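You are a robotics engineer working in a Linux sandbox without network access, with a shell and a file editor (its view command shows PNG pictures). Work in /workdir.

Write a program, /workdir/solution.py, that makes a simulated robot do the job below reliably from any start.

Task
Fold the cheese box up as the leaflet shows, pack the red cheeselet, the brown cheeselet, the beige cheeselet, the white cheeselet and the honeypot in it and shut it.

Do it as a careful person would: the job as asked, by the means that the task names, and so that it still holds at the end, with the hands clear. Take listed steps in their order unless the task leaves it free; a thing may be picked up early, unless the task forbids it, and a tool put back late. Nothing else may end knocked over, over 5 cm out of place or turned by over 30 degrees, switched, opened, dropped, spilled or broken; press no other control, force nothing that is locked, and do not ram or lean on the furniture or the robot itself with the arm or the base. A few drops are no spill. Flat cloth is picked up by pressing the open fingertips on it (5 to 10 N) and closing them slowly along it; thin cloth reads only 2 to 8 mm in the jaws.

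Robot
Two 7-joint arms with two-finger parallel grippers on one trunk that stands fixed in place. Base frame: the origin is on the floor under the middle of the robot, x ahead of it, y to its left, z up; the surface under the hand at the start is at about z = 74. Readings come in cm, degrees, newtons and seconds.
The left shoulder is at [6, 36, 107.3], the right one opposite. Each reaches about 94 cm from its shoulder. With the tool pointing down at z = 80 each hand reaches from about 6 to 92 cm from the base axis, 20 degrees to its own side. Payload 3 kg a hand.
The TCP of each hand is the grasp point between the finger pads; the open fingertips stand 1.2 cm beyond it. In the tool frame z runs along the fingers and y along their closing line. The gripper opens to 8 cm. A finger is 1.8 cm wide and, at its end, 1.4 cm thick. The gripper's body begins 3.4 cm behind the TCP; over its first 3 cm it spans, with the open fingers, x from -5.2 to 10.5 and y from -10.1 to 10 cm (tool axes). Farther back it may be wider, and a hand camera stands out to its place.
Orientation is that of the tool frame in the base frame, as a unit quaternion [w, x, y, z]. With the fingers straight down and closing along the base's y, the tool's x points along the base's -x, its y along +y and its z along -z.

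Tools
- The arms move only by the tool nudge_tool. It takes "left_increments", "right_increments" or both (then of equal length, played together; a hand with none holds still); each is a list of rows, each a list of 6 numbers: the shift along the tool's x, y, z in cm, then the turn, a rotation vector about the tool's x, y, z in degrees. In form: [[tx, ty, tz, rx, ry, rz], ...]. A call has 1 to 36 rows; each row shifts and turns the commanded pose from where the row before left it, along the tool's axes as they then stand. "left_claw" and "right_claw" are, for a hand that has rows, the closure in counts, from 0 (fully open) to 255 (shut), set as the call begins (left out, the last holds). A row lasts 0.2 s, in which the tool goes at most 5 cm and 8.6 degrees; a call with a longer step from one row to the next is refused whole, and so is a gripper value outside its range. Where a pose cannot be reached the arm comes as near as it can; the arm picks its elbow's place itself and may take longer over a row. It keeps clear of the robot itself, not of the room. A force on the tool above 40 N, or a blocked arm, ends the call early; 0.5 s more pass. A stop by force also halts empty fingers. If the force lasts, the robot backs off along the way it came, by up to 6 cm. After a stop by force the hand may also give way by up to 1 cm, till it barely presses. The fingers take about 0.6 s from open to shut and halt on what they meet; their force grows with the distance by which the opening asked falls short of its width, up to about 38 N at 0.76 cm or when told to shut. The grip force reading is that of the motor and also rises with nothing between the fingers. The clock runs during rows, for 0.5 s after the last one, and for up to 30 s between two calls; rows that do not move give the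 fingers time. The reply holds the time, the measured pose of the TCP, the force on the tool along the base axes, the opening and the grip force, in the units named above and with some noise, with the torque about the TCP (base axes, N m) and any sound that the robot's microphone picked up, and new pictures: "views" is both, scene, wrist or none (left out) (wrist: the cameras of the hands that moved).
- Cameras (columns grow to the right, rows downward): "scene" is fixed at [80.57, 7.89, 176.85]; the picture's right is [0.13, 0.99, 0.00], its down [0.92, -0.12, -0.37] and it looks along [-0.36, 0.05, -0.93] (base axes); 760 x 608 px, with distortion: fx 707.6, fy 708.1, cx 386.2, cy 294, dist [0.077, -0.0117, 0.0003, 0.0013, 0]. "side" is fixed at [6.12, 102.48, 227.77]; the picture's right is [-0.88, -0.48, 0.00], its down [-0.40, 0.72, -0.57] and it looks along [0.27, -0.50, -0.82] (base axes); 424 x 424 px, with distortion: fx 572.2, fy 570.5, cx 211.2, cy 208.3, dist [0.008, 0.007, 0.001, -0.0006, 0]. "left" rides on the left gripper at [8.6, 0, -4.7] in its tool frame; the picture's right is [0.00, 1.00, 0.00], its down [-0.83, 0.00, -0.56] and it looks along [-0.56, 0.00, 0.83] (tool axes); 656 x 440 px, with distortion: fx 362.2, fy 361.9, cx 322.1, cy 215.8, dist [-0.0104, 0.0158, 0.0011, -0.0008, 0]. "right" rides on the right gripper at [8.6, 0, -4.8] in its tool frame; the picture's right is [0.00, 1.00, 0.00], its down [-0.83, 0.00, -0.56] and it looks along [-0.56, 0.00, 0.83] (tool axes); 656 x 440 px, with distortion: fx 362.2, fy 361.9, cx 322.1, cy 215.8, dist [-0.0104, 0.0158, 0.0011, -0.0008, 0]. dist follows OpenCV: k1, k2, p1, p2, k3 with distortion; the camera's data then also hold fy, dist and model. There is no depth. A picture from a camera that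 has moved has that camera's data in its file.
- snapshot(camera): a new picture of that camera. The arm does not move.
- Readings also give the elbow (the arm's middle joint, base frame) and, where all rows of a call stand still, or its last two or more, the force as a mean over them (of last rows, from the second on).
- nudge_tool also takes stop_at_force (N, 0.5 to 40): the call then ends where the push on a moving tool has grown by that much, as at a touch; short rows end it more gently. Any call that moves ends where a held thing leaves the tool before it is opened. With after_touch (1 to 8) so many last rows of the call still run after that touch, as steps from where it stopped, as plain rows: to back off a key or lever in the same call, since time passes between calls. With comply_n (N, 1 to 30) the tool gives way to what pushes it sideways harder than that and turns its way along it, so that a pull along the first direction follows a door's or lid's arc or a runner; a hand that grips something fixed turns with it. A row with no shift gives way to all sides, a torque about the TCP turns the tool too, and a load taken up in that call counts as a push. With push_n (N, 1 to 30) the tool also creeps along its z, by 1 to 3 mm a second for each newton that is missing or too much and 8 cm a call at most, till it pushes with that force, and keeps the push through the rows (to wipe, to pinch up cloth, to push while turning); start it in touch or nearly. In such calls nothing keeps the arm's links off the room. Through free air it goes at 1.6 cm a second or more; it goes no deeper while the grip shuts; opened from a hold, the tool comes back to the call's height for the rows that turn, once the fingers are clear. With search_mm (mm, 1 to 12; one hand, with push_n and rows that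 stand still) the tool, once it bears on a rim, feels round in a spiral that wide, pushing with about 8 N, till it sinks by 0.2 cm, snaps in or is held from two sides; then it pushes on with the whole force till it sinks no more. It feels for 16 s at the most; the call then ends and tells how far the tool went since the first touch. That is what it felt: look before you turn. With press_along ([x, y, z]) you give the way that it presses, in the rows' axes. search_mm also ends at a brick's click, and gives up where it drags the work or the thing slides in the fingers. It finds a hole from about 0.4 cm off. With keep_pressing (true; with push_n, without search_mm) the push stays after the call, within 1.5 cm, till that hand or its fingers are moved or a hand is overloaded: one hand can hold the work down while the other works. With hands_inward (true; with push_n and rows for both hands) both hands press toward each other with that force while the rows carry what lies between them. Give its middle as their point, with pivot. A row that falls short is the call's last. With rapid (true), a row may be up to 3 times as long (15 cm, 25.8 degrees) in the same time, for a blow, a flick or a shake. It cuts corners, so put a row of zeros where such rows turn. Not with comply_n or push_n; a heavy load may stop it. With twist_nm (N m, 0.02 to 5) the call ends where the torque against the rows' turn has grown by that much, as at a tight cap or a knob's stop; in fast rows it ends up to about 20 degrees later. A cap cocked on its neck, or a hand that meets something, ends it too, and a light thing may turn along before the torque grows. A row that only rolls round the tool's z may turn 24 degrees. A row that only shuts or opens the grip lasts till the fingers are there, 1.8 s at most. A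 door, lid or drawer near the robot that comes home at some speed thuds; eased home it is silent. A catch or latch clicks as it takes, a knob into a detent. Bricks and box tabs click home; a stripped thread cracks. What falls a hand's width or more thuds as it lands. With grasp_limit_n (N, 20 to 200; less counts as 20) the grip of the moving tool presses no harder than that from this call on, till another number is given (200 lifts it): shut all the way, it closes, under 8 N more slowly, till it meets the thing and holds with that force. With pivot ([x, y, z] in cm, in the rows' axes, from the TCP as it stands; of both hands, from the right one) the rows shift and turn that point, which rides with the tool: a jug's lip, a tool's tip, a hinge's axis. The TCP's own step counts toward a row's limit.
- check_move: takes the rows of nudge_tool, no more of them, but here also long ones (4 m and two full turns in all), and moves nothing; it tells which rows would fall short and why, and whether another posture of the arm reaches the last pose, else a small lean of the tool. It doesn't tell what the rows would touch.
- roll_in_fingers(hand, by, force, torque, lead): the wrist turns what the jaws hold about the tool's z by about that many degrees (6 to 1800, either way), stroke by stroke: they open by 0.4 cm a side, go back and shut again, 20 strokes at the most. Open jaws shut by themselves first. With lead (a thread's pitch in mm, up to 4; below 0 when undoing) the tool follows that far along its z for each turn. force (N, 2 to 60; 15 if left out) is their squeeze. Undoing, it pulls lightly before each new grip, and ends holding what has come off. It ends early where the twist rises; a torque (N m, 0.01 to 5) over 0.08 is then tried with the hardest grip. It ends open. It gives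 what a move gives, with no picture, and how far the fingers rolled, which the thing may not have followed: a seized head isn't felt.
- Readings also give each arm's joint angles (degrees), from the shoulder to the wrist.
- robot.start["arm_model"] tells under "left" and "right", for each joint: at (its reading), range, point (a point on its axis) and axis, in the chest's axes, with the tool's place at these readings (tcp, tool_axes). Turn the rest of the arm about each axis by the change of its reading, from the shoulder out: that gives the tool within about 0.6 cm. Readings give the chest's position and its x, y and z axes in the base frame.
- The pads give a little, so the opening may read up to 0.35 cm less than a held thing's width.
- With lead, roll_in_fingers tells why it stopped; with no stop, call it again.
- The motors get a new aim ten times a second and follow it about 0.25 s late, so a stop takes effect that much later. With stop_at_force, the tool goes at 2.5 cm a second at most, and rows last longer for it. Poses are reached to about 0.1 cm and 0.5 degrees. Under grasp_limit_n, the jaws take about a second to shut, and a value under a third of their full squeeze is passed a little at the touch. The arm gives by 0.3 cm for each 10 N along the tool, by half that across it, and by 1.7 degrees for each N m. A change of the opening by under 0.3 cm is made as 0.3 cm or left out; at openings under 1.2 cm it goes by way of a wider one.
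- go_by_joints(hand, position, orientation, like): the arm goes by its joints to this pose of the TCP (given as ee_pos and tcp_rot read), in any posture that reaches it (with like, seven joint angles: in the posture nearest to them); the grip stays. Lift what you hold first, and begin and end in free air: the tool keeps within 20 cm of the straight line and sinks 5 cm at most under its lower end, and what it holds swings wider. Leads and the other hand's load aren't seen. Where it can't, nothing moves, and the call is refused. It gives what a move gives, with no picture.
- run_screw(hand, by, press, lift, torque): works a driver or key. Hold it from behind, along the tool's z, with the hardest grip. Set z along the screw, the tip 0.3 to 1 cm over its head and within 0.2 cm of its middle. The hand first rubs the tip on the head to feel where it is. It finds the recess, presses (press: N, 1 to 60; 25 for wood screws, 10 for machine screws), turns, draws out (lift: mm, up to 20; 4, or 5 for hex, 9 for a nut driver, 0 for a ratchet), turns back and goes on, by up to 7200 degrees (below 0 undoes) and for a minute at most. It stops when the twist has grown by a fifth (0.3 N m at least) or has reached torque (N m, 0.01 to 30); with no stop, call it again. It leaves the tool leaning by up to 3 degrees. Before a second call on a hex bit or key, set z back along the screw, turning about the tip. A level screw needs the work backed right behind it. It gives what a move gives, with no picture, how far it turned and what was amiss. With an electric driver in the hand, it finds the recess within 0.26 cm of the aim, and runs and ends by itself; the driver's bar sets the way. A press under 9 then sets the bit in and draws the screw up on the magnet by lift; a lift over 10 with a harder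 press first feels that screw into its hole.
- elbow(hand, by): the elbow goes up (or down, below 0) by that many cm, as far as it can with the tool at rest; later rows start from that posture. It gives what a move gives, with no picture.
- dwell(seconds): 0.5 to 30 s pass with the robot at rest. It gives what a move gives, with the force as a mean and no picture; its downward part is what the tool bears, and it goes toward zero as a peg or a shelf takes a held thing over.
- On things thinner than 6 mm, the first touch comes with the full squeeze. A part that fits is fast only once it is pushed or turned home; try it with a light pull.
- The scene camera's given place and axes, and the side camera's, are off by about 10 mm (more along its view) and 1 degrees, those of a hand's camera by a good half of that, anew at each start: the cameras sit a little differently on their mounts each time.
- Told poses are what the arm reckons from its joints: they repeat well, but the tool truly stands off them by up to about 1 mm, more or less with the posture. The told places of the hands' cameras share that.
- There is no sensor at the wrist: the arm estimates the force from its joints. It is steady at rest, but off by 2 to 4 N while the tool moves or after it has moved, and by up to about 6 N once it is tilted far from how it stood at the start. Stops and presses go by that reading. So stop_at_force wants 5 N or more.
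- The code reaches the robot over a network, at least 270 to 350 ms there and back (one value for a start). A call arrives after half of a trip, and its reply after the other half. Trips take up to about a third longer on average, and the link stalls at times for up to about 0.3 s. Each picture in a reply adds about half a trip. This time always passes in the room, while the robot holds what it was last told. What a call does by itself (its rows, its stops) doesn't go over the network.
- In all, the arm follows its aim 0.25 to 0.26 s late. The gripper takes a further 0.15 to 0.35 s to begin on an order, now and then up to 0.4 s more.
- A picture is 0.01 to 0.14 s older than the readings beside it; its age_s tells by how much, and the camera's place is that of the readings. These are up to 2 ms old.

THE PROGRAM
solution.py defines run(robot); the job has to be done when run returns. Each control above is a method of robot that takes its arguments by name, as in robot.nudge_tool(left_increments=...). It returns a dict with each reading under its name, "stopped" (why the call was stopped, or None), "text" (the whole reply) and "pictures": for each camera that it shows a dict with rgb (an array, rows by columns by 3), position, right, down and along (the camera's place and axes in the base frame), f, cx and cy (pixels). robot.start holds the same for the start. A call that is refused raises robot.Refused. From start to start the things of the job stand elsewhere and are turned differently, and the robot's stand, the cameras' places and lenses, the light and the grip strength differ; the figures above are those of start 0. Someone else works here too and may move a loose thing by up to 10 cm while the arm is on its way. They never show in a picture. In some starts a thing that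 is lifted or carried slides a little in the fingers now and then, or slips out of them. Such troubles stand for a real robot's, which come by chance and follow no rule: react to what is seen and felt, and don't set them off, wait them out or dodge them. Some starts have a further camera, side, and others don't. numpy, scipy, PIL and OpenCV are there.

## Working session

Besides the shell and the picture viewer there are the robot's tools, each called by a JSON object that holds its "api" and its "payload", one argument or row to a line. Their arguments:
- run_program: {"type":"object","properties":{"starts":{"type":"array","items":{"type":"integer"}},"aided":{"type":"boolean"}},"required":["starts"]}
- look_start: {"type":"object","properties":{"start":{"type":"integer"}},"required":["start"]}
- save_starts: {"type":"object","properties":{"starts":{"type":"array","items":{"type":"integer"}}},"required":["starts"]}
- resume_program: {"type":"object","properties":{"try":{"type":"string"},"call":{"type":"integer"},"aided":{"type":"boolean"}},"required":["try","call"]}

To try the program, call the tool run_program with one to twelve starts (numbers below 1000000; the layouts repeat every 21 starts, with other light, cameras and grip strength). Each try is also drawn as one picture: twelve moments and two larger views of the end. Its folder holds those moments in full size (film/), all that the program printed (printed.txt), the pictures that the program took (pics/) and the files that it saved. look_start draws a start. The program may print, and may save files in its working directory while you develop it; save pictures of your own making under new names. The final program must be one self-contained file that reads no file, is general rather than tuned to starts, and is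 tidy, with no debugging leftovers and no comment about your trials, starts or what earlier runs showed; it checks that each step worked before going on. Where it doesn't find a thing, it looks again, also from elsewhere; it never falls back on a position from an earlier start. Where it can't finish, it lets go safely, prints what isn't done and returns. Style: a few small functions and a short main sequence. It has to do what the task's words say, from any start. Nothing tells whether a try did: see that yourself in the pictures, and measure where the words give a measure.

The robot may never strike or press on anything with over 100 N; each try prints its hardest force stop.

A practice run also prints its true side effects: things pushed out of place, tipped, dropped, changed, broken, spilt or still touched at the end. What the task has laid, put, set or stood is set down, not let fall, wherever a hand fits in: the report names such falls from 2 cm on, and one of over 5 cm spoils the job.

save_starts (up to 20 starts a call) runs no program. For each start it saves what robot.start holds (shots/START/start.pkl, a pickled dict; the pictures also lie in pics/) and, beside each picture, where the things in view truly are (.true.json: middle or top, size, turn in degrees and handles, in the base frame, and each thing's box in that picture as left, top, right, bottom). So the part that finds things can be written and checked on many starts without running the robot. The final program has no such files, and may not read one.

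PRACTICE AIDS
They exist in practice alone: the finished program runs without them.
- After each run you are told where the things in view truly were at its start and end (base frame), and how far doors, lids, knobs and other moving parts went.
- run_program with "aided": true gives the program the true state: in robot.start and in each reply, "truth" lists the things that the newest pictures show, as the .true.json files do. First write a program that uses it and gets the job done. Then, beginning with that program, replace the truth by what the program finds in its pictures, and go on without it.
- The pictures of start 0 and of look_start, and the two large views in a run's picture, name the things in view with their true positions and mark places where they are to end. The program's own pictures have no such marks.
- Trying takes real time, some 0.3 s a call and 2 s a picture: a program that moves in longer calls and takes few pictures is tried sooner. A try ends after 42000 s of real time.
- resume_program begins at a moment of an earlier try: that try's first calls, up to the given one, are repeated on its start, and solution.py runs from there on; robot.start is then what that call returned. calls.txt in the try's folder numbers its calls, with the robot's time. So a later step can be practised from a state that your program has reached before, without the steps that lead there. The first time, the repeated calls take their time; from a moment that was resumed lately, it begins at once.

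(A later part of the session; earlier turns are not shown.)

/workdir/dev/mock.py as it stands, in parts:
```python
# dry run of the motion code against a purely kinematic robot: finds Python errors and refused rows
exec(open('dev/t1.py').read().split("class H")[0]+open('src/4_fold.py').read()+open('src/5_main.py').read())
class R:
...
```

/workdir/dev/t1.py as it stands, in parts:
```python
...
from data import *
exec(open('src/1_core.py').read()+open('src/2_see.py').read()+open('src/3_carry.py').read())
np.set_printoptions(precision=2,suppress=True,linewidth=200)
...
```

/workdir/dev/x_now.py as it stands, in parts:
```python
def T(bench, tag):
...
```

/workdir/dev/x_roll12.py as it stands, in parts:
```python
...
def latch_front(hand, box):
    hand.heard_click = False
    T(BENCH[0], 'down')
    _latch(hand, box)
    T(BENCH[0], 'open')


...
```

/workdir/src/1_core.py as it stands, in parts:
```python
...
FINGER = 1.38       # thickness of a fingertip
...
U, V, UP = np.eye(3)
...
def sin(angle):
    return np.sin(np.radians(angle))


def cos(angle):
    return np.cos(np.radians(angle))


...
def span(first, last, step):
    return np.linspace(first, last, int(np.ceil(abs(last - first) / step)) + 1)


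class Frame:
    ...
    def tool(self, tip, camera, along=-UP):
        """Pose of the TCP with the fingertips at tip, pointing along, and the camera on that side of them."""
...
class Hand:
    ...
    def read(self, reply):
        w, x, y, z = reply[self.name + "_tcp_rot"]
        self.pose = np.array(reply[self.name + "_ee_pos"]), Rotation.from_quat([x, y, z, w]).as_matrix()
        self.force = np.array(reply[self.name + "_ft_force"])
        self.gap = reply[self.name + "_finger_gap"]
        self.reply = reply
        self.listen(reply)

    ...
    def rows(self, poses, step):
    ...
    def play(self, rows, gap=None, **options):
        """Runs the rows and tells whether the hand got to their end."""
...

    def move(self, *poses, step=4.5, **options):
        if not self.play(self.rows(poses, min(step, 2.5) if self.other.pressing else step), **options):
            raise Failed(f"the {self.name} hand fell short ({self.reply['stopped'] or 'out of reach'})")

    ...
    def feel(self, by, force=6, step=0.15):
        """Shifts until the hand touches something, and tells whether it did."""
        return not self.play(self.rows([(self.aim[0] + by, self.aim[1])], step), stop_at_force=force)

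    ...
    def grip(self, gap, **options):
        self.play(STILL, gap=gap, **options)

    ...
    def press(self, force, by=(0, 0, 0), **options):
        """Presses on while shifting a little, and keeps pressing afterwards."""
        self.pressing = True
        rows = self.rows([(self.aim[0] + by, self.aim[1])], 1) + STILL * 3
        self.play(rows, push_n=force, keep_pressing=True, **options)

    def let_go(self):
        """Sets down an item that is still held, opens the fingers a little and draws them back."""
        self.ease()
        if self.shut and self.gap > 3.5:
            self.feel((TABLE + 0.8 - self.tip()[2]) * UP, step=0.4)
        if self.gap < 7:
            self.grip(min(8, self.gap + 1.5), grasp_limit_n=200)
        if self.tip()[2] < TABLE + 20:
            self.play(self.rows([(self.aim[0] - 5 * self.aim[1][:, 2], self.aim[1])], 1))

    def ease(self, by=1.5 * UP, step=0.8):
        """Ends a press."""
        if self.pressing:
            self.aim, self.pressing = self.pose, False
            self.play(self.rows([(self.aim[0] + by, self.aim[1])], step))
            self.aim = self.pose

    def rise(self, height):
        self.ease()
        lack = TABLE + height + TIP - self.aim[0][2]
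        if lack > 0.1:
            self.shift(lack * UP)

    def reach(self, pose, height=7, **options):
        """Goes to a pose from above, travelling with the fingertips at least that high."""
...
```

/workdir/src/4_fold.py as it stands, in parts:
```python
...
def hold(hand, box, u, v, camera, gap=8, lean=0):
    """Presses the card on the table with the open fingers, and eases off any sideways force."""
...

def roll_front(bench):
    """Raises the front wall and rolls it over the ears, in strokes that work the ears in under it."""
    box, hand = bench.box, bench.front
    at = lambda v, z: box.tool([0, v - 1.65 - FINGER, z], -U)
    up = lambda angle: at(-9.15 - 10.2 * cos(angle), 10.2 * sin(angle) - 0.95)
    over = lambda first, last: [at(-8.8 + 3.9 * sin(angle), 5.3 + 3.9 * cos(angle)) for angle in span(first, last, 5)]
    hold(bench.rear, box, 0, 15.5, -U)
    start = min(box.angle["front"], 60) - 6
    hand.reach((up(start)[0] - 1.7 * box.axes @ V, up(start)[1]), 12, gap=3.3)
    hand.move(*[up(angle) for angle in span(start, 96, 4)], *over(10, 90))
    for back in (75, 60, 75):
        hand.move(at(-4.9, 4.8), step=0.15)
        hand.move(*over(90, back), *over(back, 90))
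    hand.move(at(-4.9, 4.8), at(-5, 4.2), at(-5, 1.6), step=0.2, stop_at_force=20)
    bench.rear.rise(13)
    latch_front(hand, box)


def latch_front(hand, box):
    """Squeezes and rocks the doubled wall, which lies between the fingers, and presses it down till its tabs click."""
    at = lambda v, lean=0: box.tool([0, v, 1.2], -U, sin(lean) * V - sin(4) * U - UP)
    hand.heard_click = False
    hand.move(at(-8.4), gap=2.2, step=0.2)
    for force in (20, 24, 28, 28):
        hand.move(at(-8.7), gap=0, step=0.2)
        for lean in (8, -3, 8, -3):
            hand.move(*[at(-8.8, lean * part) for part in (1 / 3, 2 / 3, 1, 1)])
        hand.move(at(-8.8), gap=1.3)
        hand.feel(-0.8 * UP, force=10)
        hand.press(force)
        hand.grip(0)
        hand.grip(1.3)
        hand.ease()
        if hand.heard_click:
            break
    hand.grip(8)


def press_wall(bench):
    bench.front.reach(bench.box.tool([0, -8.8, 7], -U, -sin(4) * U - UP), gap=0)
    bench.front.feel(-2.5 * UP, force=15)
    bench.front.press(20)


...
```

```bash
cd /workdir
dev/xx 086_start52 355 <<'EOF'
def fold_tray(bench):
    box, hand = bench.box, bench.front
    G, R = 2.3, 2.9
    at = lambda v, z, gap=G: box.tool([0, v - gap / 2 - FINGER, z], -U)
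    up = lambda angle: at(-9.15 - 10.2 * cos(angle), 10.2 * sin(angle) - np.interp(angle, [20, 70], [0.95, 4.85 - R]))
    over = lambda first, last: [at(-8.8 + R * sin(angle), 5.3 + R * cos(angle)) for angle in span(first, last, 5)]
    hold(bench.rear, box, 0, 15.5, -U)
    start = min(box.angle["front"], 60) - 6
    hand.reach((up(start)[0] - 1.7 * box.axes @ V, up(start)[1]), 12, gap=G)
    hand.move(*[up(angle) for angle in span(start, 96, 4)], *over(10, 90))
    for back in (75, 60, 75):
        hand.move(at(R - 8.8, 4.9), step=0.15)
        hand.move(*over(90, back), *over(back, 90))
    hand.move(at(R - 8.8, 4.8), at(R - 8.9, 4.2), at(R - 8.9, 3.4), step=0.2, stop_at_force=25)
    T(bench, 'z3.4')
    hand.grip(3.3)
    hand.move(at(-5, 3.4, 3.3), at(-5, 1.6, 3.3), step=0.2, stop_at_force=20)
    T(bench, 'down')
    bench.rear.rise(13)
    latch_front(hand, box)
    T(bench, 'open')
    raise SystemExit
EOF
```

```text
(no output)
```

{"api": "resume_program", "payload": {
  "try": "086_start52",
  "call": 355,
  "aided": true
}}

```text
start 52: the program ran to its end; ended at 1000 s after 43 calls; force stops 0; side effects: none; picture: runs/089_start52/film.png
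truly, at the start (base frame, cm): cheese box middle [57.8, 5.2, 74.1], turned 133.0 degrees; red cheeselet middle [69.1, 46.4, 75.2], turned 49.0 degrees; cheese box inside top [57.7, 5.1, 74.3], turned 133.0 degrees; brown cheeselet middle [56.3, 41.8, 75.2], turned -52.0 degrees; beige cheeselet middle [70.2, 31.1, 75.2], turned -110.0 degrees; white cheeselet middle [69.7, -37.7, 75.2], turned -136.0 degrees; honeypot middle [62.2, -25.0, 75.5], turned -13.0 degrees; cheese box left back ear middle [57.0, -10.8, 74.1], turned to 0.0 degrees (shut 90.0, open 0.0); cheese box left lid wing middle [48.0, -17.9, 74.1], turned to 0.0 degrees (shut 90.0, open 0.0); cheese box back wall middle [49.4, -2.7, 74.1], turned to -0.0 degrees (shut 90.0, open 0.0); cheese box lid middle [41.3, -10.4, 74.1], turned to 0.0 degrees (shut 90.0, open 0.0); cheese box left side middle [65.4, -2.8, 74.1], turned to 0.0 degrees (shut 90.0, open 0.0); cheese box lid flap middle [33.6, -17.7, 74.1], turned to 0.0 degrees (shut 90.0, open 0.0); cheese box right front ear middle [58.7, 21.4, 74.1], turned to -0.0 degrees (shut 90.0, open 0.0); cheese box right side middle [50.2, 13.3, 74.1], turned to 0.0 degrees (shut 90.0, open 0.0); cheese box right lid wing middle [34.1, -3.3, 74.1], turned to 0.0 degrees (shut 90.0, open 0.0)
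truly, at the end (base frame, cm): cheese box middle [54.6, 4.4, 74.2], turned -174.0 degrees; red cheeselet middle [69.1, 46.4, 75.2], turned 49.0 degrees; cheese box inside top [54.7, 4.2, 74.3], turned -174.0 degrees; brown cheeselet middle [56.3, 41.8, 75.2], turned -52.0 degrees; beige cheeselet middle [72.1, 37.1, 75.2], turned -111.0 degrees; white cheeselet middle [69.0, -41.0, 75.2], turned -136.0 degrees; honeypot middle [56.9, -41.2, 75.5], turned -15.0 degrees; cheese box front wall middle [53.6, 13.5, 76.6], turned to 89.4 degrees (shut 90.0, open 0.0); cheese box inner wall middle [53.7, 12.8, 76.6], turned to 89.5 degrees (shut 90.0, open 0.0); cheese box wall top middle [53.7, 13.2, 79.1], turned to 89.7 degrees (shut 90.0, open 0.0); cheese box left front ear middle [59.4, 13.8, 76.6], turned to 89.6 degrees (shut 90.0, open 0.0); cheese box right front ear middle [47.9, 12.5, 76.6], turned to 89.6 degrees (shut 90.0, open 0.0); cheese box left side middle [63.3, 5.3, 76.6], turned to 89.2 degrees (shut 90.0, open 0.0); cheese box right side middle [46.0, 3.4, 76.6], turned to 89.2 degrees (shut 90.0, open 0.0); cheese box right back ear middle [49.2, -7.0, 76.6], turned to 47.5 degrees (shut 90.0, open 0.0); cheese box left back ear middle [62.5, -5.5, 76.6], turned to 47.0 degrees (shut 90.0, open 0.0)
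truly, parts that move: cheese box left back ear turns from 90 (shut) to 0 (open) degrees: 0 at the start, 0 to 47.2 on the way, 47 at the end; cheese box left lid wing turns from 90 (shut) to 0 (open) degrees: 0 at the start, 0 to 1.3 on the way, 1.3 at the end; cheese box back wall turns from 90 (shut) to 0 (open) degrees: -0 at the start, -1.1 to 0.1 on the way, -1.1 at the end; cheese box lid turns from 90 (shut) to 0 (open) degrees: 0 at the start, -0.1 to 0 on the way, -0.1 at the end; cheese box left side turns from 90 (shut) to 0 (open) degrees: 0 at the start, 0 to 90 on the way, 89.2 at the end; cheese box lid flap turns from 90 (shut) to 0 (open) degrees: 0 at the start, 0 to 1.4 on the way, 1.4 at the end; cheese box right front ear turns from 90 (shut) to 0 (open) degrees: -0 at the start, -0 to 114.2 on the way, 89.6 at the end; cheese box right side turns from 90 (shut) to 0 (open) degrees: 0 at the start, 0 to 90 on the way, 89.2 at the end
```

```bash
cd /workdir && dev/z 089 42 120
```

```text
#358 t923 R 10 [-0.21 15.46 6.99] F [0.8 1.1 0.] g7.97/0 
#359 t925 R 2 [-0.02 15.57 1.52] F [2.4 0.7 -0.1] g7.97/0 
#360 t928 R 14 [0.01 15.46 0.29] F [0. 0.5 0.2] g7.97/0 TOUCH12
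#361 t930 R 4 [0.02 15.46 0.27] F [-5.1 1.3 14.2] g7.97/0 
#362 t931 R 4 [0.02 15.46 0.27] F [-2.6 0.3 13.6] g7.97/0 
#363 t933 R 4 [0.02 15.46 0.27] F [-0.1 1.5 15.] g7.97/0 
#364 t936 L 12 [-0.06 -23.27 12.] F [-0.2 -1.8 1.3] g2.32/0 
#365 t938 L 5 [0.05 -23.36 1.29] F [1. -1.1 2.5] g2.32/0 
#367 t948 L 39 [-0.03 -8.35 5.79] F [-2. -0.6 15.1] g2.32/1 
#368 t949 L 3 [-0.04 -8.3 5.58] F [-2.6 -2.1 21.] g2.32/0 
#369 t951 L 8 [-0.02 -8.44 5.71] F [0.5 -1.8 11.5] g2.30/0 
#370 t953 L 3 [-0.03 -8.39 5.47] F [-3.6 -3.3 18.3] g2.27/0 
#371 t957 L 14 [-0.02 -8.47 5.49] F [0.8 -1.4 6.7] g2.32/0 
#372 t958 L 3 [-0.02 -8.43 5.36] F [-2.1 -0.5 11.6] g2.32/0 
#373 t961 L 8 [-0.07 -8.5 5.48] F [0.7 -1.5 5.4] g2.32/0 
#374 t964 L 11 [0.01 -8.44 3.87] F [-2. -0.5 12.9] g2.35/2 
T z3.4 [-8.44 3.87] F [-1. 13.] g2.35 box [-0. -0.1] FR=90 TO=98 IN=35 e--=90 e+-=90 
#378 t967 L 1 [-0.03 -8.18 4.2] F [0.2 -2.8 4.8] g3.32/0 
#379 t971 L 13 [-0.02 -8.02 1.75] F [0.6 0.4 4.8] g3.35/0 
T down [-8.02 1.75] F [0. 5.] g3.35 box [-0. -0.1] FR=90 TO=98 IN=50 e--=90 e+-=90 
#383 t974 R 2 [-0.18 15.58 1.12] F [2.1 -1.3 -1.9] g7.97/0 
#384 t976 R 3 [-0.19 15.6 13.03] F [0.5 -0.2 -2.1] g7.97/0 
#385 t977 L 3 [0.02 -8.35 1.54] F [-0.3 -1.2 8.9] g2.35/8 
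#386 t979 L 2 [0.07 -8.67 1.55] F [2.2 0. 7.] g1.97/32 
#387 t981 L 4 [0.02 -8.9 1.55] F [-1.5 -2.1 9.1] g1.38/29 
#388 t983 L 5 [0.07 -8.84 1.42] F [-0.3 -3.9 5.2] g0.92/29 
#389 t985 L 4 [0.03 -8.94 1.46] F [-0. -2.2 6.4] g0.92/29 
#390 t987 L 5 [0.04 -8.86 1.41] F [0.1 -1.7 5.] g0.92/30 
#391 t989 L 1 [-0.05 -8.91 1.18] F [0.4 -0.3 1.1] g1.32/0 
#392 t991 L 6 [0. -8.87 0.7] F [-0.8 -2.2 9.2] g1.32/0 ['heard: click, click']
#393 t993 L 4 [0.07 -8.78 0.58] F [-5.4 -4.5 19.3] g1.32/0 
#394 t994 L 1 [0.08 -8.82 0.55] F [-3.4 -3.9 17.7] g0.92/35 
#395 t996 L 1 [0.06 -8.81 0.56] F [0.9 -2.8 1.2] g1.32/0 
#396 t997 L 2 [-0.02 -8.89 1.36] F [1.7 -0.6 0.2] g1.32/0 
#397 t999 L 1 [-0.03 -8.9 1.34] F [1.6 -0.7 0.2] g7.99/0 
T open [-8.9 1.34] F [-1. 0.] g7.99 box [-0. -0.1] FR=89 TO=90 IN=90 s-=89 s+=89 e--=90 e+-=90 CLICK
```

```bash
cd /workdir
python3 - <<'EOF'
import re
s=open('src/4_fold.py').read()
a=s.index('def roll_front'); b=s.index('def press_wall')
s=s[:a]+'''def roll_front(bench):
    """Raises the front wall and rolls it over the ears, in strokes that work the ears in under it.

    The inner finger bears close to the wall's top, so that the first of the two creases there bends first.
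    """
    box, hand = bench.box, bench.front
    at = lambda v, z, gap=2.4: box.tool([0, v - gap / 2 - FINGER, z], -U)
    up = lambda angle: at(-9.15 - 10.2 * cos(angle), 10.2 * sin(angle) - np.interp(angle, [20, 70], [0.95, 1.95]))
    over = lambda first, last: [at(-8.8 + 2.9 * sin(angle), 5.3 + 2.9 * cos(angle)) for angle in span(first, last, 5)]
    hold(bench.rear, box, 0, 15.5, -U)
    start = min(box.angle["front"], 60) - 6
    hand.reach((up(start)[0] - 1.7 * box.axes @ V, up(start)[1]), 12, gap=2.4)
    hand.move(*[up(angle) for angle in span(start, 96, 4)], *over(10, 90))
    for back in (75, 60, 75):
        hand.move(at(-5.9, 4.9), step=0.15)
        hand.move(*over(90, back), *over(back, 90))
    hand.attempt(at(-5.9, 4.8), at(-6, 4.2), at(-6, 3.4), step=0.2, stop_at_force=25)
    hand.grip(3.3)
    hand.move(at(-5, 3.4, 3.3), at(-5, 1.6, 3.3), step=0.2, stop_at_force=20)
    bench.rear.rise(13)
    latch_front(hand, box)


def latch_front(hand, box):
    """Squeezes and rocks the doubled wall, which lies between the fingers, and presses it down till its tabs click."""
    at = lambda v, lean=0: box.tool([0, v, 1.2], -U, sin(lean) * V - sin(4) * U - UP)
    hand.heard_click = False
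    hand.attempt(at(-8.4), gap=2.2, step=0.2)
    for force in (20, 24, 28, 28):
        hand.attempt(at(-8.7), gap=0, step=0.2)
        for lean in (8, -3, 8, -3):
            hand.attempt(*[at(-8.8, lean * part) for part in (1 / 3, 2 / 3, 1, 1)])
        hand.attempt(at(-8.8), gap=1.3)
        hand.feel(-0.8 * UP, force=10)
        hand.press(force)
        hand.grip(0)
        hand.grip(1.3)
        hand.ease()
        if hand.heard_click:
            break
    hand.grip(8)


'''+s[b:]
open('src/4_fold.py','w').write(s)
s=open('src/1_core.py').read()
s=s.replace('''    def move(self, *poses, step=4.5, **options):
        if not self.play(self.rows(poses, min(step, 2.5) if self.other.pressing else step), **options):
''','''    def attempt(self, *poses, step=4.5, **options):
        return self.play(self.rows(poses, min(step, 2.5) if self.other.pressing else step), **options)

    def move(self, *poses, **options):
        if not self.attempt(*poses, **options):
''')
s=s.replace('''        return not self.play(self.rows([(self.aim[0] + by, self.aim[1])], step), stop_at_force=force)''','''        return not self.attempt((self.aim[0] + by, self.aim[1]), step=step, stop_at_force=force)''')
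s=s.replace('''            self.play(self.rows([(self.aim[0] - 5 * self.aim[1][:, 2], self.aim[1])], 1))''','''            self.attempt((self.aim[0] - 5 * self.aim[1][:, 2], self.aim[1]), step=1)''')
s=s.replace('''            self.play(self.rows([(self.aim[0] + by, self.aim[1])], step))
''','''            self.attempt((self.aim[0] + by, self.aim[1]), step=step)
''')
open('src/1_core.py','w').write(s)
EOF
grep -n "attempt" src/*.py | wc -l; dev/build aid dev/x_roll12.py
```

```text
10
```

{"api": "run_program", "payload": {
  "starts": [43,44,48,49,50,51,52,53,55,56,60,61],
  "aided": true
}}

```text
start 43: the program ran to its end; ended at 1108 s after 445 calls; force stops 0; side effects: none; picture: runs/090_start43/film.png
truly, at the start (base frame, cm): cheese box middle [73.4, 0.7, 74.1], turned 169.0 degrees; red cheeselet middle [57.3, 19.3, 75.2], turned -98.0 degrees; cheese box inside top [73.4, 0.5, 74.3], turned 169.0 degrees; brown cheeselet middle [94.0, 27.3, 75.2], turned 25.0 degrees; beige cheeselet middle [68.1, 36.6, 75.2], turned -119.0 degrees; white cheeselet middle [47.9, -11.2, 75.2], turned -56.0 degrees; honeypot middle [49.9, -37.5, 75.5], turned 26.0 degrees; cheese box lid flap middle [67.0, -32.1, 74.1], turned to 0.0 degrees (shut 90.0, open 0.0); cheese box lid middle [69.0, -21.6, 74.1], turned to 0.0 degrees (shut 90.0, open 0.0); cheese box right lid wing middle [59.0, -20.0, 74.1], turned to 0.0 degrees (shut 90.0, open 0.0); cheese box left lid wing middle [78.9, -23.9, 74.1], turned to 0.0 degrees (shut 90.0, open 0.0); cheese box right front ear middle [64.8, 14.4, 74.1], turned to -0.0 degrees (shut 90.0, open 0.0); cheese box back wall middle [71.2, -10.7, 74.1], turned to -0.0 degrees (shut 90.0, open 0.0);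 cheese box right back ear middle [60.3, -8.5, 74.1], turned to 0.0 degrees (shut 90.0, open 0.0); cheese box left back ear middle [82.1, -12.8, 74.1], turned to 0.0 degrees (shut 90.0, open 0.0); cheese box right side middle [62.5, 2.8, 74.1], turned to 0.0 degrees (shut 90.0, open 0.0)
truly, at the end (base frame, cm): cheese box middle [55.0, 5.7, 74.2], turned -173.0 degrees; red cheeselet middle [57.1, 37.1, 75.2], turned -98.0 degrees; cheese box inside top [55.0, 5.6, 74.3], turned -173.0 degrees; brown cheeselet middle [94.0, 27.3, 75.2], turned 25.0 degrees; beige cheeselet middle [68.1, 36.6, 75.2], turned -119.0 degrees; white cheeselet middle [59.0, -41.8, 75.2], turned -56.0 degrees; honeypot middle [49.1, -45.1, 75.5], turned 26.0 degrees; cheese box lid flap middle [58.8, -27.4, 74.2], turned to 1.3 degrees (shut 90.0, open 0.0); cheese box wall top middle [54.0, 14.5, 79.0], turned to 91.1 degrees (shut 90.0, open 0.0); cheese box front wall middle [54.0, 14.8, 76.6], turned to 89.4 degrees (shut 90.0, open 0.0); cheese box left front ear middle [59.7, 15.2, 76.6], turned to 89.6 degrees (shut 90.0, open 0.0); cheese box inner wall middle [54.0, 14.1, 76.6], turned to 88.1 degrees (shut 90.0, open 0.0); cheese box right front ear middle [48.3, 13.9, 76.6], turned to 89.6 degrees (shut 90.0, open 0.0); cheese box right lid wing middle [47.6, -18.3, 74.2], turned to 1.2 degrees (shut 90.0, open 0.0); cheese box lid middle [57.6, -16.9, 74.2], turned to -0.1 degrees (shut 90.0, open 0.0); cheese box left lid wing middle [67.7, -16.0, 74.2], turned to 1.3 degrees (shut 90.0, open 0.0)
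truly, parts that move: cheese box lid flap turns from 90 (shut) to 0 (open) degrees: 0 at the start, 0 to 2.1 on the way, 1.3 at the end; cheese box lid turns from 90 (shut) to 0 (open) degrees: 0 at the start, -2.6 to 4 on the way, -0.1 at the end; cheese box right lid wing turns from 90 (shut) to 0 (open) degrees: 0 at the start, 0 to 1.4 on the way, 1.2 at the end; cheese box left lid wing turns from 90 (shut) to 0 (open) degrees: 0 at the start, 0 to 1.4 on the way, 1.3 at the end; cheese box right front ear turns from 90 (shut) to 0 (open) degrees: -0 at the start, -33.8 to 146.7 on the way, 89.6 at the end; cheese box back wall turns from 90 (shut) to 0 (open) degrees: -0 at the start, -5.6 to 18.7 on the way, 0 at the end; cheese box right back ear turns from 90 (shut) to 0 (open) degrees: 0 at the start, -34.4 to 49.6 on the way, 47.4 at the end; cheese box left back ear turns from 90 (shut) to 0 (open) degrees: 0 at the start, -26.2 to 49.2 on the way, 46.9 at the end

start 44: the program ran to its end; ended at 1109 s after 451 calls; force stops 1, the hardest at 40 N; side effects: none; picture: runs/090_start44/film.png
truly, at the start (base frame, cm): cheese box middle [61.6, -8.0, 74.1], turned 98.0 degrees; red cheeselet middle [62.2, 25.7, 75.2], turned 13.0 degrees; cheese box inside top [61.5, -8.0, 74.3], turned 98.0 degrees; brown cheeselet middle [73.4, 35.8, 75.2], turned 173.0 degrees; beige cheeselet middle [64.0, 42.8, 75.2], turned 20.0 degrees; white cheeselet middle [62.5, -36.9, 75.2], turned 119.0 degrees; honeypot middle [80.7, -35.4, 75.5], turned 146.0 degrees; cheese box left side middle [63.1, -19.0, 74.1], turned to 0.0 degrees (shut 90.0, open 0.0); cheese box left back ear middle [51.6, -20.5, 74.1], turned to 0.0 degrees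 (shut 90.0, open 0.0); cheese box back wall middle [50.1, -9.5, 74.1], turned to -0.0 degrees (shut 90.0, open 0.0); cheese box left front ear middle [74.8, -17.4, 74.1], turned to -0.0 degrees (shut 90.0, open 0.0); cheese box front wall middle [73.2, -6.4, 74.1], turned to -0.0 degrees (shut 90.0, open 0.0); cheese box left lid wing middle [40.1, -21.0, 74.1], turned to 0.0 degrees (shut 90.0, open 0.0); cheese box wall top middle [75.9, -6.1, 74.1], turned to -0.0 degrees (shut 90.0, open 0.0); cheese box right side middle [60.2, 3.1, 74.1], turned to 0.0 degrees (shut 90.0, open 0.0); cheese box lid middle [39.1, -11.0, 74.1], turned to -0.0 degrees (shut 90.0, open 0.0)
truly, at the end (base frame, cm): cheese box middle [55.4, 3.9, 74.2], turned -176.0 degrees; red cheeselet middle [56.1, 36.9, 75.2], turned 12.0 degrees; cheese box inside top [55.4, 3.7, 74.3], turned -176.0 degrees; brown cheeselet middle [73.4, 35.8, 75.2], turned 173.0 degrees; beige cheeselet middle [64.0, 42.8, 75.2], turned 20.0 degrees; white cheeselet middle [63.1, -43.9, 75.2], turned 119.0 degrees; honeypot middle [80.7, -35.4, 75.5], turned 146.0 degrees; cheese box lid flap middle [57.6, -29.4, 74.2], turned to 1.2 degrees (shut 90.0, open 0.0); cheese box wall top middle [54.8, 12.7, 79.0], turned to 90.9 degrees (shut 90.0, open 0.0); cheese box lid middle [56.9, -18.8, 74.2], turned to -1.5 degrees (shut 90.0, open 0.0); cheese box right lid wing middle [46.8, -19.8, 74.2], turned to 1.2 degrees (shut 90.0, open 0.0); cheese box front wall middle [54.8, 13.1, 76.6], turned to 89.4 degrees (shut 90.0, open 0.0); cheese box inner wall middle [54.9, 12.4, 76.6], turned to 88.3 degrees (shut 90.0, open 0.0); cheese box left front ear middle [60.6, 13.1, 76.6], turned to 89.6 degrees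 (shut 90.0, open 0.0); cheese box right front ear middle [49.1, 12.3, 76.6], turned to 89.6 degrees (shut 90.0, open 0.0); cheese box left lid wing middle [67.0, -18.4, 74.2], turned to 1.3 degrees (shut 90.0, open 0.0)
truly, parts that move: cheese box left side turns from 90 (shut) to 0 (open) degrees: 0 at the start, 0 to 147.2 on the way, 89.5 at the end; cheese box left back ear turns from 90 (shut) to 0 (open) degrees: 0 at the start, -26.9 to 49.2 on the way, 47 at the end; cheese box back wall turns from 90 (shut) to 0 (open) degrees: -0 at the start, -2.9 to 19.7 on the way, 1.1 at the end; cheese box left front ear turns from 90 (shut) to 0 (open) degrees: -0 at the start, -26.4 to 143.8 on the way, 89.6 at the end; cheese box front wall turns from 90 (shut) to 0 (open) degrees: -0 at the start, -1.8 to 93.2 on the way, 89.4 at the end; cheese box left lid wing turns from 90 (shut) to 0 (open) degrees: 0 at the start, 0 to 1.4 on the way, 1.3 at the end; cheese box wall top turns from 90 (shut) to 0 (open) degrees: -0 at the start, -0.1 to 98.2 on the way, 90.9 at the end; cheese box right side turns from 90 (shut) to 0 (open) degrees: 0 at the start, 0 to 148.8 on the way, 89.9 at the end

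start 48: the program ran to its end; ended at 1077 s after 416 calls; force stops 0; side effects: none; picture: runs/090_start48/film.png
truly, at the start (base frame, cm): cheese box middle [56.6, 7.7, 74.1], turned 117.0 degrees; red cheeselet middle [56.6, 54.3, 75.2], turned 50.0 degrees; cheese box inside top [56.4, 7.7, 74.3], turned 117.0 degrees; brown cheeselet middle [40.6, 32.1, 75.2], turned 7.0 degrees; beige cheeselet middle [69.7, 47.7, 75.2], turned 87.0 degrees; white cheeselet middle [47.8, -32.2, 75.2], turned -98.0 degrees; honeypot middle [60.6, -25.5, 75.5], turned -79.0 degrees; cheese box left side middle [61.7, -2.1, 74.1], turned to 0.0 degrees (shut 90.0, open 0.0); cheese box left back ear middle [51.4, -7.4, 74.1], turned to 0.0 degrees (shut 90.0, open 0.0); cheese box left front ear middle [72.1, 3.3, 74.1], turned to -0.0 degrees (shut 90.0, open 0.0); cheese box right front ear middle [61.9, 23.0, 74.1], turned to -0.0 degrees (shut 90.0, open 0.0); cheese box left lid wing middle [40.7, -11.8, 74.1], turned to 0.0 degrees (shut 90.0, open 0.0); cheese box back wall middle [46.2, 2.4, 74.1], turned to -0.0 degrees (shut 90.0, open 0.0); cheese box right side middle [51.5, 17.6, 74.1], turned to 0.0 degrees (shut 90.0, open 0.0); cheese box front wall middle [66.9, 13.1, 74.1], turned to -0.0 degrees (shut 90.0, open 0.0); cheese box lid middle [36.4, -2.7, 74.1], turned to 0.0 degrees (shut 90.0, open 0.0)
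truly, at the end (base frame, cm): cheese box middle [51.9, 4.0, 74.1], turned -179.0 degrees; red cheeselet middle [56.6, 54.3, 75.2], turned 50.0 degrees; cheese box inside top [51.9, 3.8, 74.3], turned -179.0 degrees; brown cheeselet middle [44.0, 37.1, 75.2], turned 7.0 degrees; beige cheeselet middle [69.7, 47.7, 75.2], turned 87.0 degrees; white cheeselet middle [48.0, -41.0, 75.2], turned -98.0 degrees; honeypot middle [61.0, -41.2, 75.5], turned -79.0 degrees; cheese box lid flap middle [52.5, -29.4, 74.2], turned to 1.3 degrees (shut 90.0, open 0.0); cheese box wall top middle [51.7, 12.9, 79.0], turned to 90.7 degrees (shut 90.0, open 0.0); cheese box lid middle [52.3, -18.7, 74.2], turned to -0.9 degrees (shut 90.0, open 0.0); cheese box front wall middle [51.7, 13.2, 76.6], turned to 89.4 degrees (shut 90.0, open 0.0); cheese box inner wall middle [51.7, 12.5, 76.6], turned to 88.5 degrees (shut 90.0, open 0.0); cheese box right lid wing middle [42.2, -19.2, 74.2], turned to 1.3 degrees (shut 90.0, open 0.0); cheese box left front ear middle [57.5, 12.9, 76.6], turned to 89.6 degrees (shut 90.0, open 0.0); cheese box left lid wing middle [62.4, -18.9, 74.2], turned to 1.2 degrees (shut 90.0, open 0.0); cheese box right front ear middle [46.0, 12.7, 76.6], turned to 89.6 degrees (shut 90.0, open 0.0)
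truly, parts that move: cheese box left side turns from 90 (shut) to 0 (open) degrees: 0 at the start, 0 to 146.2 on the way, 89.4 at the end; cheese box left back ear turns from 90 (shut) to 0 (open) degrees: 0 at the start, -23.8 to 49.2 on the way, 46.9 at the end; cheese box left front ear turns from 90 (shut) to 0 (open) degrees: -0 at the start, -23.4 to 145.5 on the way, 89.6 at the end; cheese box right front ear turns from 90 (shut) to 0 (open) degrees: -0 at the start, -34.2 to 146.8 on the way, 89.6 at the end; cheese box left lid wing turns from 90 (shut) to 0 (open) degrees: 0 at the start, 0 to 1.4 on the way, 1.2 at the end; cheese box back wall turns from 90 (shut) to 0 (open) degrees: -0 at the start, -4.2 to 20.4 on the way, 0.7 at the end; cheese box right side turns from 90 (shut) to 0 (open) degrees: 0 at the start, 0 to 149.7 on the way, 90.2 at the end; cheese box front wall turns from 90 (shut) to 0 (open) degrees: -0 at the start, -0.6 to 93.9 on the way, 89.4 at the end

start 49: the program ran to its end; ended at 997 s after 409 calls; force stops 0; side effects: none; picture: runs/090_start49/film.png
truly, at the start (base frame, cm): cheese box middle [61.2, 8.2, 74.1], turned -165.0 degrees; red cheeselet middle [42.5, -0.3, 75.2], turned -17.0 degrees; cheese box inside top [61.2, 8.1, 74.3], turned -165.0 degrees; brown cheeselet middle [90.2, 23.3, 75.2], turned -26.0 degrees; beige cheeselet middle [51.7, 33.2, 75.2], turned -36.0 degrees; white cheeselet middle [70.3, -33.7, 75.2], turned 69.0 degrees; honeypot middle [60.3, -35.2, 75.5], turned -33.0 degrees; cheese box right front ear middle [47.5, 16.8, 74.1], turned to -0.0 degrees (shut 90.0, open 0.0); cheese box lid flap middle [69.7, -24.0, 74.1], turned to 0.0 degrees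 (shut 90.0, open 0.0); cheese box right lid wing middle [57.3, -16.6, 74.1], turned to 0.0 degrees (shut 90.0, open 0.0); cheese box wall top middle [57.5, 22.2, 74.1], turned to -0.0 degrees (shut 90.0, open 0.0); cheese box front wall middle [58.2, 19.5, 74.1], turned to -0.0 degrees (shut 90.0, open 0.0); cheese box inner wall middle [56.8, 24.8, 74.1], turned to 0.0 degrees (shut 90.0, open 0.0); cheese box lid middle [67.0, -13.7, 74.1], turned to 0.0 degrees (shut 90.0, open 0.0); cheese box right side middle [50.4, 5.4, 74.1], turned to 0.0 degrees (shut 90.0, open 0.0); cheese box left lid wing middle [76.8, -11.5, 74.1], turned to 0.0 degrees (shut 90.0, open 0.0)
truly, at the end (base frame, cm): cheese box middle [53.9, 3.8, 74.2], turned -176.0 degrees; red cheeselet middle [44.1, -41.0, 75.2], turned -17.0 degrees; cheese box inside top [53.9, 3.6, 74.3], turned -176.0 degrees; brown cheeselet middle [90.2, 23.3, 75.2], turned -26.0 degrees; beige cheeselet middle [48.9, 37.0, 75.2], turned -36.0 degrees; white cheeselet middle [70.2, -40.9, 75.2], turned 9.0 degrees; honeypot middle [60.1, -41.1, 75.5], turned -33.0 degrees; cheese box lid flap middle [56.2, -29.5, 74.2], turned to 1.3 degrees (shut 90.0, open 0.0); cheese box wall top middle [53.3, 12.6, 79.1], turned to 90.2 degrees (shut 90.0, open 0.0); cheese box lid middle [55.5, -18.9, 74.2], turned to -0.6 degrees (shut 90.0, open 0.0); cheese box right lid wing middle [45.4, -19.9, 74.2], turned to 1.3 degrees (shut 90.0, open 0.0); cheese box front wall middle [53.3, 12.9, 76.6], turned to 89.4 degrees (shut 90.0, open 0.0); cheese box inner wall middle [53.3, 12.2, 76.6], turned to 89.0 degrees (shut 90.0, open 0.0); cheese box left front ear middle [59.0, 13.0, 76.6], turned to 89.6 degrees (shut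 90.0, open 0.0); cheese box right front ear middle [47.5, 12.2, 76.6], turned to 89.6 degrees (shut 90.0, open 0.0); cheese box left lid wing middle [65.6, -18.5, 74.2], turned to 1.3 degrees (shut 90.0, open 0.0)
truly, parts that move: cheese box right front ear turns from 90 (shut) to 0 (open) degrees: -0 at the start, -11.2 to 142.9 on the way, 89.6 at the end; cheese box lid flap turns from 90 (shut) to 0 (open) degrees: 0 at the start, 0 to 2 on the way, 1.3 at the end; cheese box right lid wing turns from 90 (shut) to 0 (open) degrees: 0 at the start, 0 to 1.5 on the way, 1.3 at the end; cheese box wall top turns from 90 (shut) to 0 (open) degrees: -0 at the start, -0.1 to 97.3 on the way, 90.2 at the end; cheese box front wall turns from 90 (shut) to 0 (open) degrees: -0 at the start, -1 to 94.5 on the way, 89.4 at the end; cheese box inner wall turns from 90 (shut) to 0 (open) degrees: 0 at the start, 0 to 107.8 on the way, 89 at the end; cheese box lid turns from 90 (shut) to 0 (open) degrees: 0 at the start, -2.6 to 2.7 on the way, -0.6 at the end; cheese box right side turns from 90 (shut) to 0 (open) degrees: 0 at the start, 0 to 141.4 on the way, 89.3 at the end

start 50: the program ran to its end; ended at 997 s after 398 calls; force stops 0; side effects: none; picture: runs/090_start50/film.png
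truly, at the start (base frame, cm): cheese box middle [65.2, 14.3, 74.1], turned -174.0 degrees; red cheeselet middle [85.6, 23.3, 75.2], turned 20.0 degrees; cheese box inside top [65.2, 14.2, 74.3], turned -174.0 degrees; brown cheeselet middle [72.4, 46.2, 75.2], turned 88.0 degrees; beige cheeselet middle [89.1, 32.8, 75.2], turned 125.0 degrees; white cheeselet middle [48.6, -15.6, 75.2], turned -147.0 degrees; honeypot middle [71.1, -33.7, 75.5], turned 9.0 degrees; cheese box right front ear middle [52.9, 24.8, 74.1], turned to -0.0 degrees (shut 90.0, open 0.0); cheese box inner wall middle [63.3, 31.4, 74.1], turned to 0.0 degrees (shut 90.0, open 0.0); cheese box wall top middle [63.6, 28.7, 74.1], turned to -0.0 degrees (shut 90.0, open 0.0); cheese box front wall middle [63.9, 25.9, 74.1], turned to -0.0 degrees (shut 90.0, open 0.0); cheese box right lid wing middle [57.6, -9.7, 74.1], turned to 0.0 degrees (shut 90.0, open 0.0); cheese box right side middle [54.1, 13.2, 74.1], turned to 0.0 degrees (shut 90.0, open 0.0); cheese box left front ear middle [74.9, 27.2, 74.1], turned to -0.0 degrees (shut 90.0, open 0.0); cheese box right back ear middle [55.4, 1.6, 74.1], turned to 0.0 degrees (shut 90.0, open 0.0); cheese box lid middle [67.6, -8.3, 74.1], turned to 0.0 degrees (shut 90.0, open 0.0)
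truly, at the end (base frame, cm): cheese box middle [52.4, 3.7, 74.2], turned -176.0 degrees; red cheeselet middle [85.6, 23.3, 75.2], turned 20.0 degrees; cheese box inside top [52.4, 3.5, 74.3], turned -176.0 degrees; brown cheeselet middle [72.4, 46.2, 75.2], turned 88.0 degrees; beige cheeselet middle [89.1, 32.8, 75.2], turned 125.0 degrees; white cheeselet middle [49.0, -40.9, 75.2], turned -147.0 degrees; honeypot middle [76.1, -38.1, 75.5], turned -51.0 degrees; cheese box lid flap middle [54.5, -29.6, 74.2], turned to 1.3 degrees (shut 90.0, open 0.0); cheese box wall top middle [51.9, 12.5, 79.1], turned to 90.5 degrees (shut 90.0, open 0.0); cheese box lid middle [53.8, -19.0, 74.2], turned to -0.7 degrees (shut 90.0, open 0.0); cheese box right lid wing middle [43.7, -20.0, 74.2], turned to 1.3 degrees (shut 90.0, open 0.0); cheese box front wall middle [51.8, 12.8, 76.6], turned to 89.4 degrees (shut 90.0, open 0.0); cheese box inner wall middle [51.9, 12.1, 76.6], turned to 88.6 degrees (shut 90.0, open 0.0); cheese box left front ear middle [57.6, 12.8, 76.6], turned to 89.6 degrees (shut 90.0, open 0.0); cheese box right front ear middle [46.1, 12.1, 76.6], turned to 89.6 degrees (shut 90.0, open 0.0); cheese box left lid wing middle [63.9, -18.7, 74.2], turned to 1.3 degrees (shut 90.0, open 0.0)
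truly, parts that move: cheese box right front ear turns from 90 (shut) to 0 (open) degrees: -0 at the start, -18.7 to 145.5 on the way, 89.6 at the end; cheese box inner wall turns from 90 (shut) to 0 (open) degrees: 0 at the start, 0 to 108.9 on the way, 88.6 at the end; cheese box wall top turns from 90 (shut) to 0 (open) degrees: -0 at the start, -0.1 to 97.3 on the way, 90.5 at the end; cheese box front wall turns from 90 (shut) to 0 (open) degrees: -0 at the start, -0.6 to 94.7 on the way, 89.4 at the end; cheese box right lid wing turns from 90 (shut) to 0 (open) degrees: 0 at the start, 0 to 1.4 on the way, 1.3 at the end; cheese box right side turns from 90 (shut) to 0 (open) degrees: 0 at the start, 0 to 144.4 on the way, 89.4 at the end; cheese box left front ear turns from 90 (shut) to 0 (open) degrees: -0 at the start, -11.3 to 145.1 on the way, 89.6 at the end; cheese box right back ear turns from 90 (shut) to 0 (open) degrees: 0 at the start, -19.1 to 49.5 on the way, 47.3 at the end

start 51: the program ran to its end; ended at 1222 s after 484 calls; force stops 2, the hardest at 40 N; side effects: none; picture: runs/090_start51/film.png
truly, at the start (base frame, cm): cheese box middle [69.8, 7.5, 74.1], turned 177.0 degrees; red cheeselet middle [64.4, 46.1, 75.2], turned 86.0 degrees; cheese box inside top [69.8, 7.3, 74.3], turned 177.0 degrees; brown cheeselet middle [42.3, 34.5, 75.2], turned 144.0 degrees; beige cheeselet middle [39.8, 22.3, 75.2], turned 50.0 degrees; white cheeselet middle [43.8, -35.2, 75.2], turned -174.0 degrees; honeypot middle [59.9, -29.4, 75.5], turned 56.0 degrees; cheese box right front ear middle [59.4, 19.9, 74.1], turned to -0.0 degrees (shut 90.0, open 0.0); cheese box inner wall middle [70.7, 24.6, 74.1],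 turned to 0.0 degrees (shut 90.0, open 0.0); cheese box wall top middle [70.6, 21.9, 74.1], turned to -0.0 degrees (shut 90.0, open 0.0); cheese box front wall middle [70.4, 19.1, 74.1], turned to -0.0 degrees (shut 90.0, open 0.0); cheese box lid flap middle [67.9, -25.8, 74.1], turned to 0.0 degrees (shut 90.0, open 0.0); cheese box right lid wing middle [58.4, -14.9, 74.1], turned to 0.0 degrees (shut 90.0, open 0.0); cheese box lid middle [68.5, -15.2, 74.1], turned to 0.0 degrees (shut 90.0, open 0.0); cheese box right side middle [58.7, 8.1, 74.1], turned to 0.0 degrees (shut 90.0, open 0.0); cheese box left lid wing middle [78.6, -16.1, 74.1], turned to 0.0 degrees (shut 90.0, open 0.0)
truly, at the end (base frame, cm): cheese box middle [52.1, 3.0, 74.2], turned -177.0 degrees; red cheeselet middle [64.4, 46.1, 75.2], turned 86.0 degrees; cheese box inside top [52.1, 2.9, 74.3], turned -177.0 degrees; brown cheeselet middle [43.9, 42.0, 75.2], turned 144.0 degrees; beige cheeselet middle [51.9, 37.0, 75.2], turned 50.0 degrees; white cheeselet middle [43.9, -40.9, 75.2], turned -174.0 degrees; honeypot middle [58.1, -43.0, 75.5], turned 56.0 degrees; cheese box lid flap middle [54.0, -30.3, 74.2], turned to 1.3 degrees (shut 90.0, open 0.0); cheese box wall top middle [51.6, 11.9, 79.1], turned to 89.3 degrees (shut 90.0, open 0.0); cheese box lid middle [53.4, -19.7, 74.2], turned to -0.4 degrees (shut 90.0, open 0.0); cheese box right lid wing middle [43.3, -20.6, 74.2], turned to 1.3 degrees (shut 90.0, open 0.0); cheese box front wall middle [51.6, 12.2, 76.6], turned to 89.4 degrees (shut 90.0, open 0.0); cheese box left front ear middle [57.4, 12.2, 76.6], turned to 89.6 degrees (shut 90.0, open 0.0); cheese box inner wall middle [51.7, 11.5, 76.6], turned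 to 89.8 degrees (shut 90.0, open 0.0); cheese box left lid wing middle [63.5, -19.4, 74.2], turned to 1.3 degrees (shut 90.0, open 0.0); cheese box right front ear middle [45.9, 11.5, 76.6], turned to 89.6 degrees (shut 90.0, open 0.0)
truly, parts that move: cheese box right front ear turns from 90 (shut) to 0 (open) degrees: -0 at the start, -16.4 to 146.7 on the way, 89.6 at the end; cheese box inner wall turns from 90 (shut) to 0 (open) degrees: 0 at the start, -1 to 108.6 on the way, 89.8 at the end; cheese box wall top turns from 90 (shut) to 0 (open) degrees: -0 at the start, -1.2 to 98.6 on the way, 89.3 at the end; cheese box front wall turns from 90 (shut) to 0 (open) degrees: -0 at the start, -0.5 to 93.6 on the way, 89.4 at the end; cheese box lid flap turns from 90 (shut) to 0 (open) degrees: 0 at the start, 0 to 1.9 on the way, 1.3 at the end; cheese box right lid wing turns from 90 (shut) to 0 (open) degrees: 0 at the start, 0 to 1.4 on the way, 1.3 at the end; cheese box lid turns from 90 (shut) to 0 (open) degrees: 0 at the start, -2.6 to 3.4 on the way, -0.4 at the end; cheese box right side turns from 90 (shut) to 0 (open) degrees: 0 at the start, 0 to 143.4 on the way, 89.2 at the end

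start 52: the program ran to its end; ended at 1010 s after 395 calls; force stops 0; side effects: none; picture: runs/090_start52/film.png
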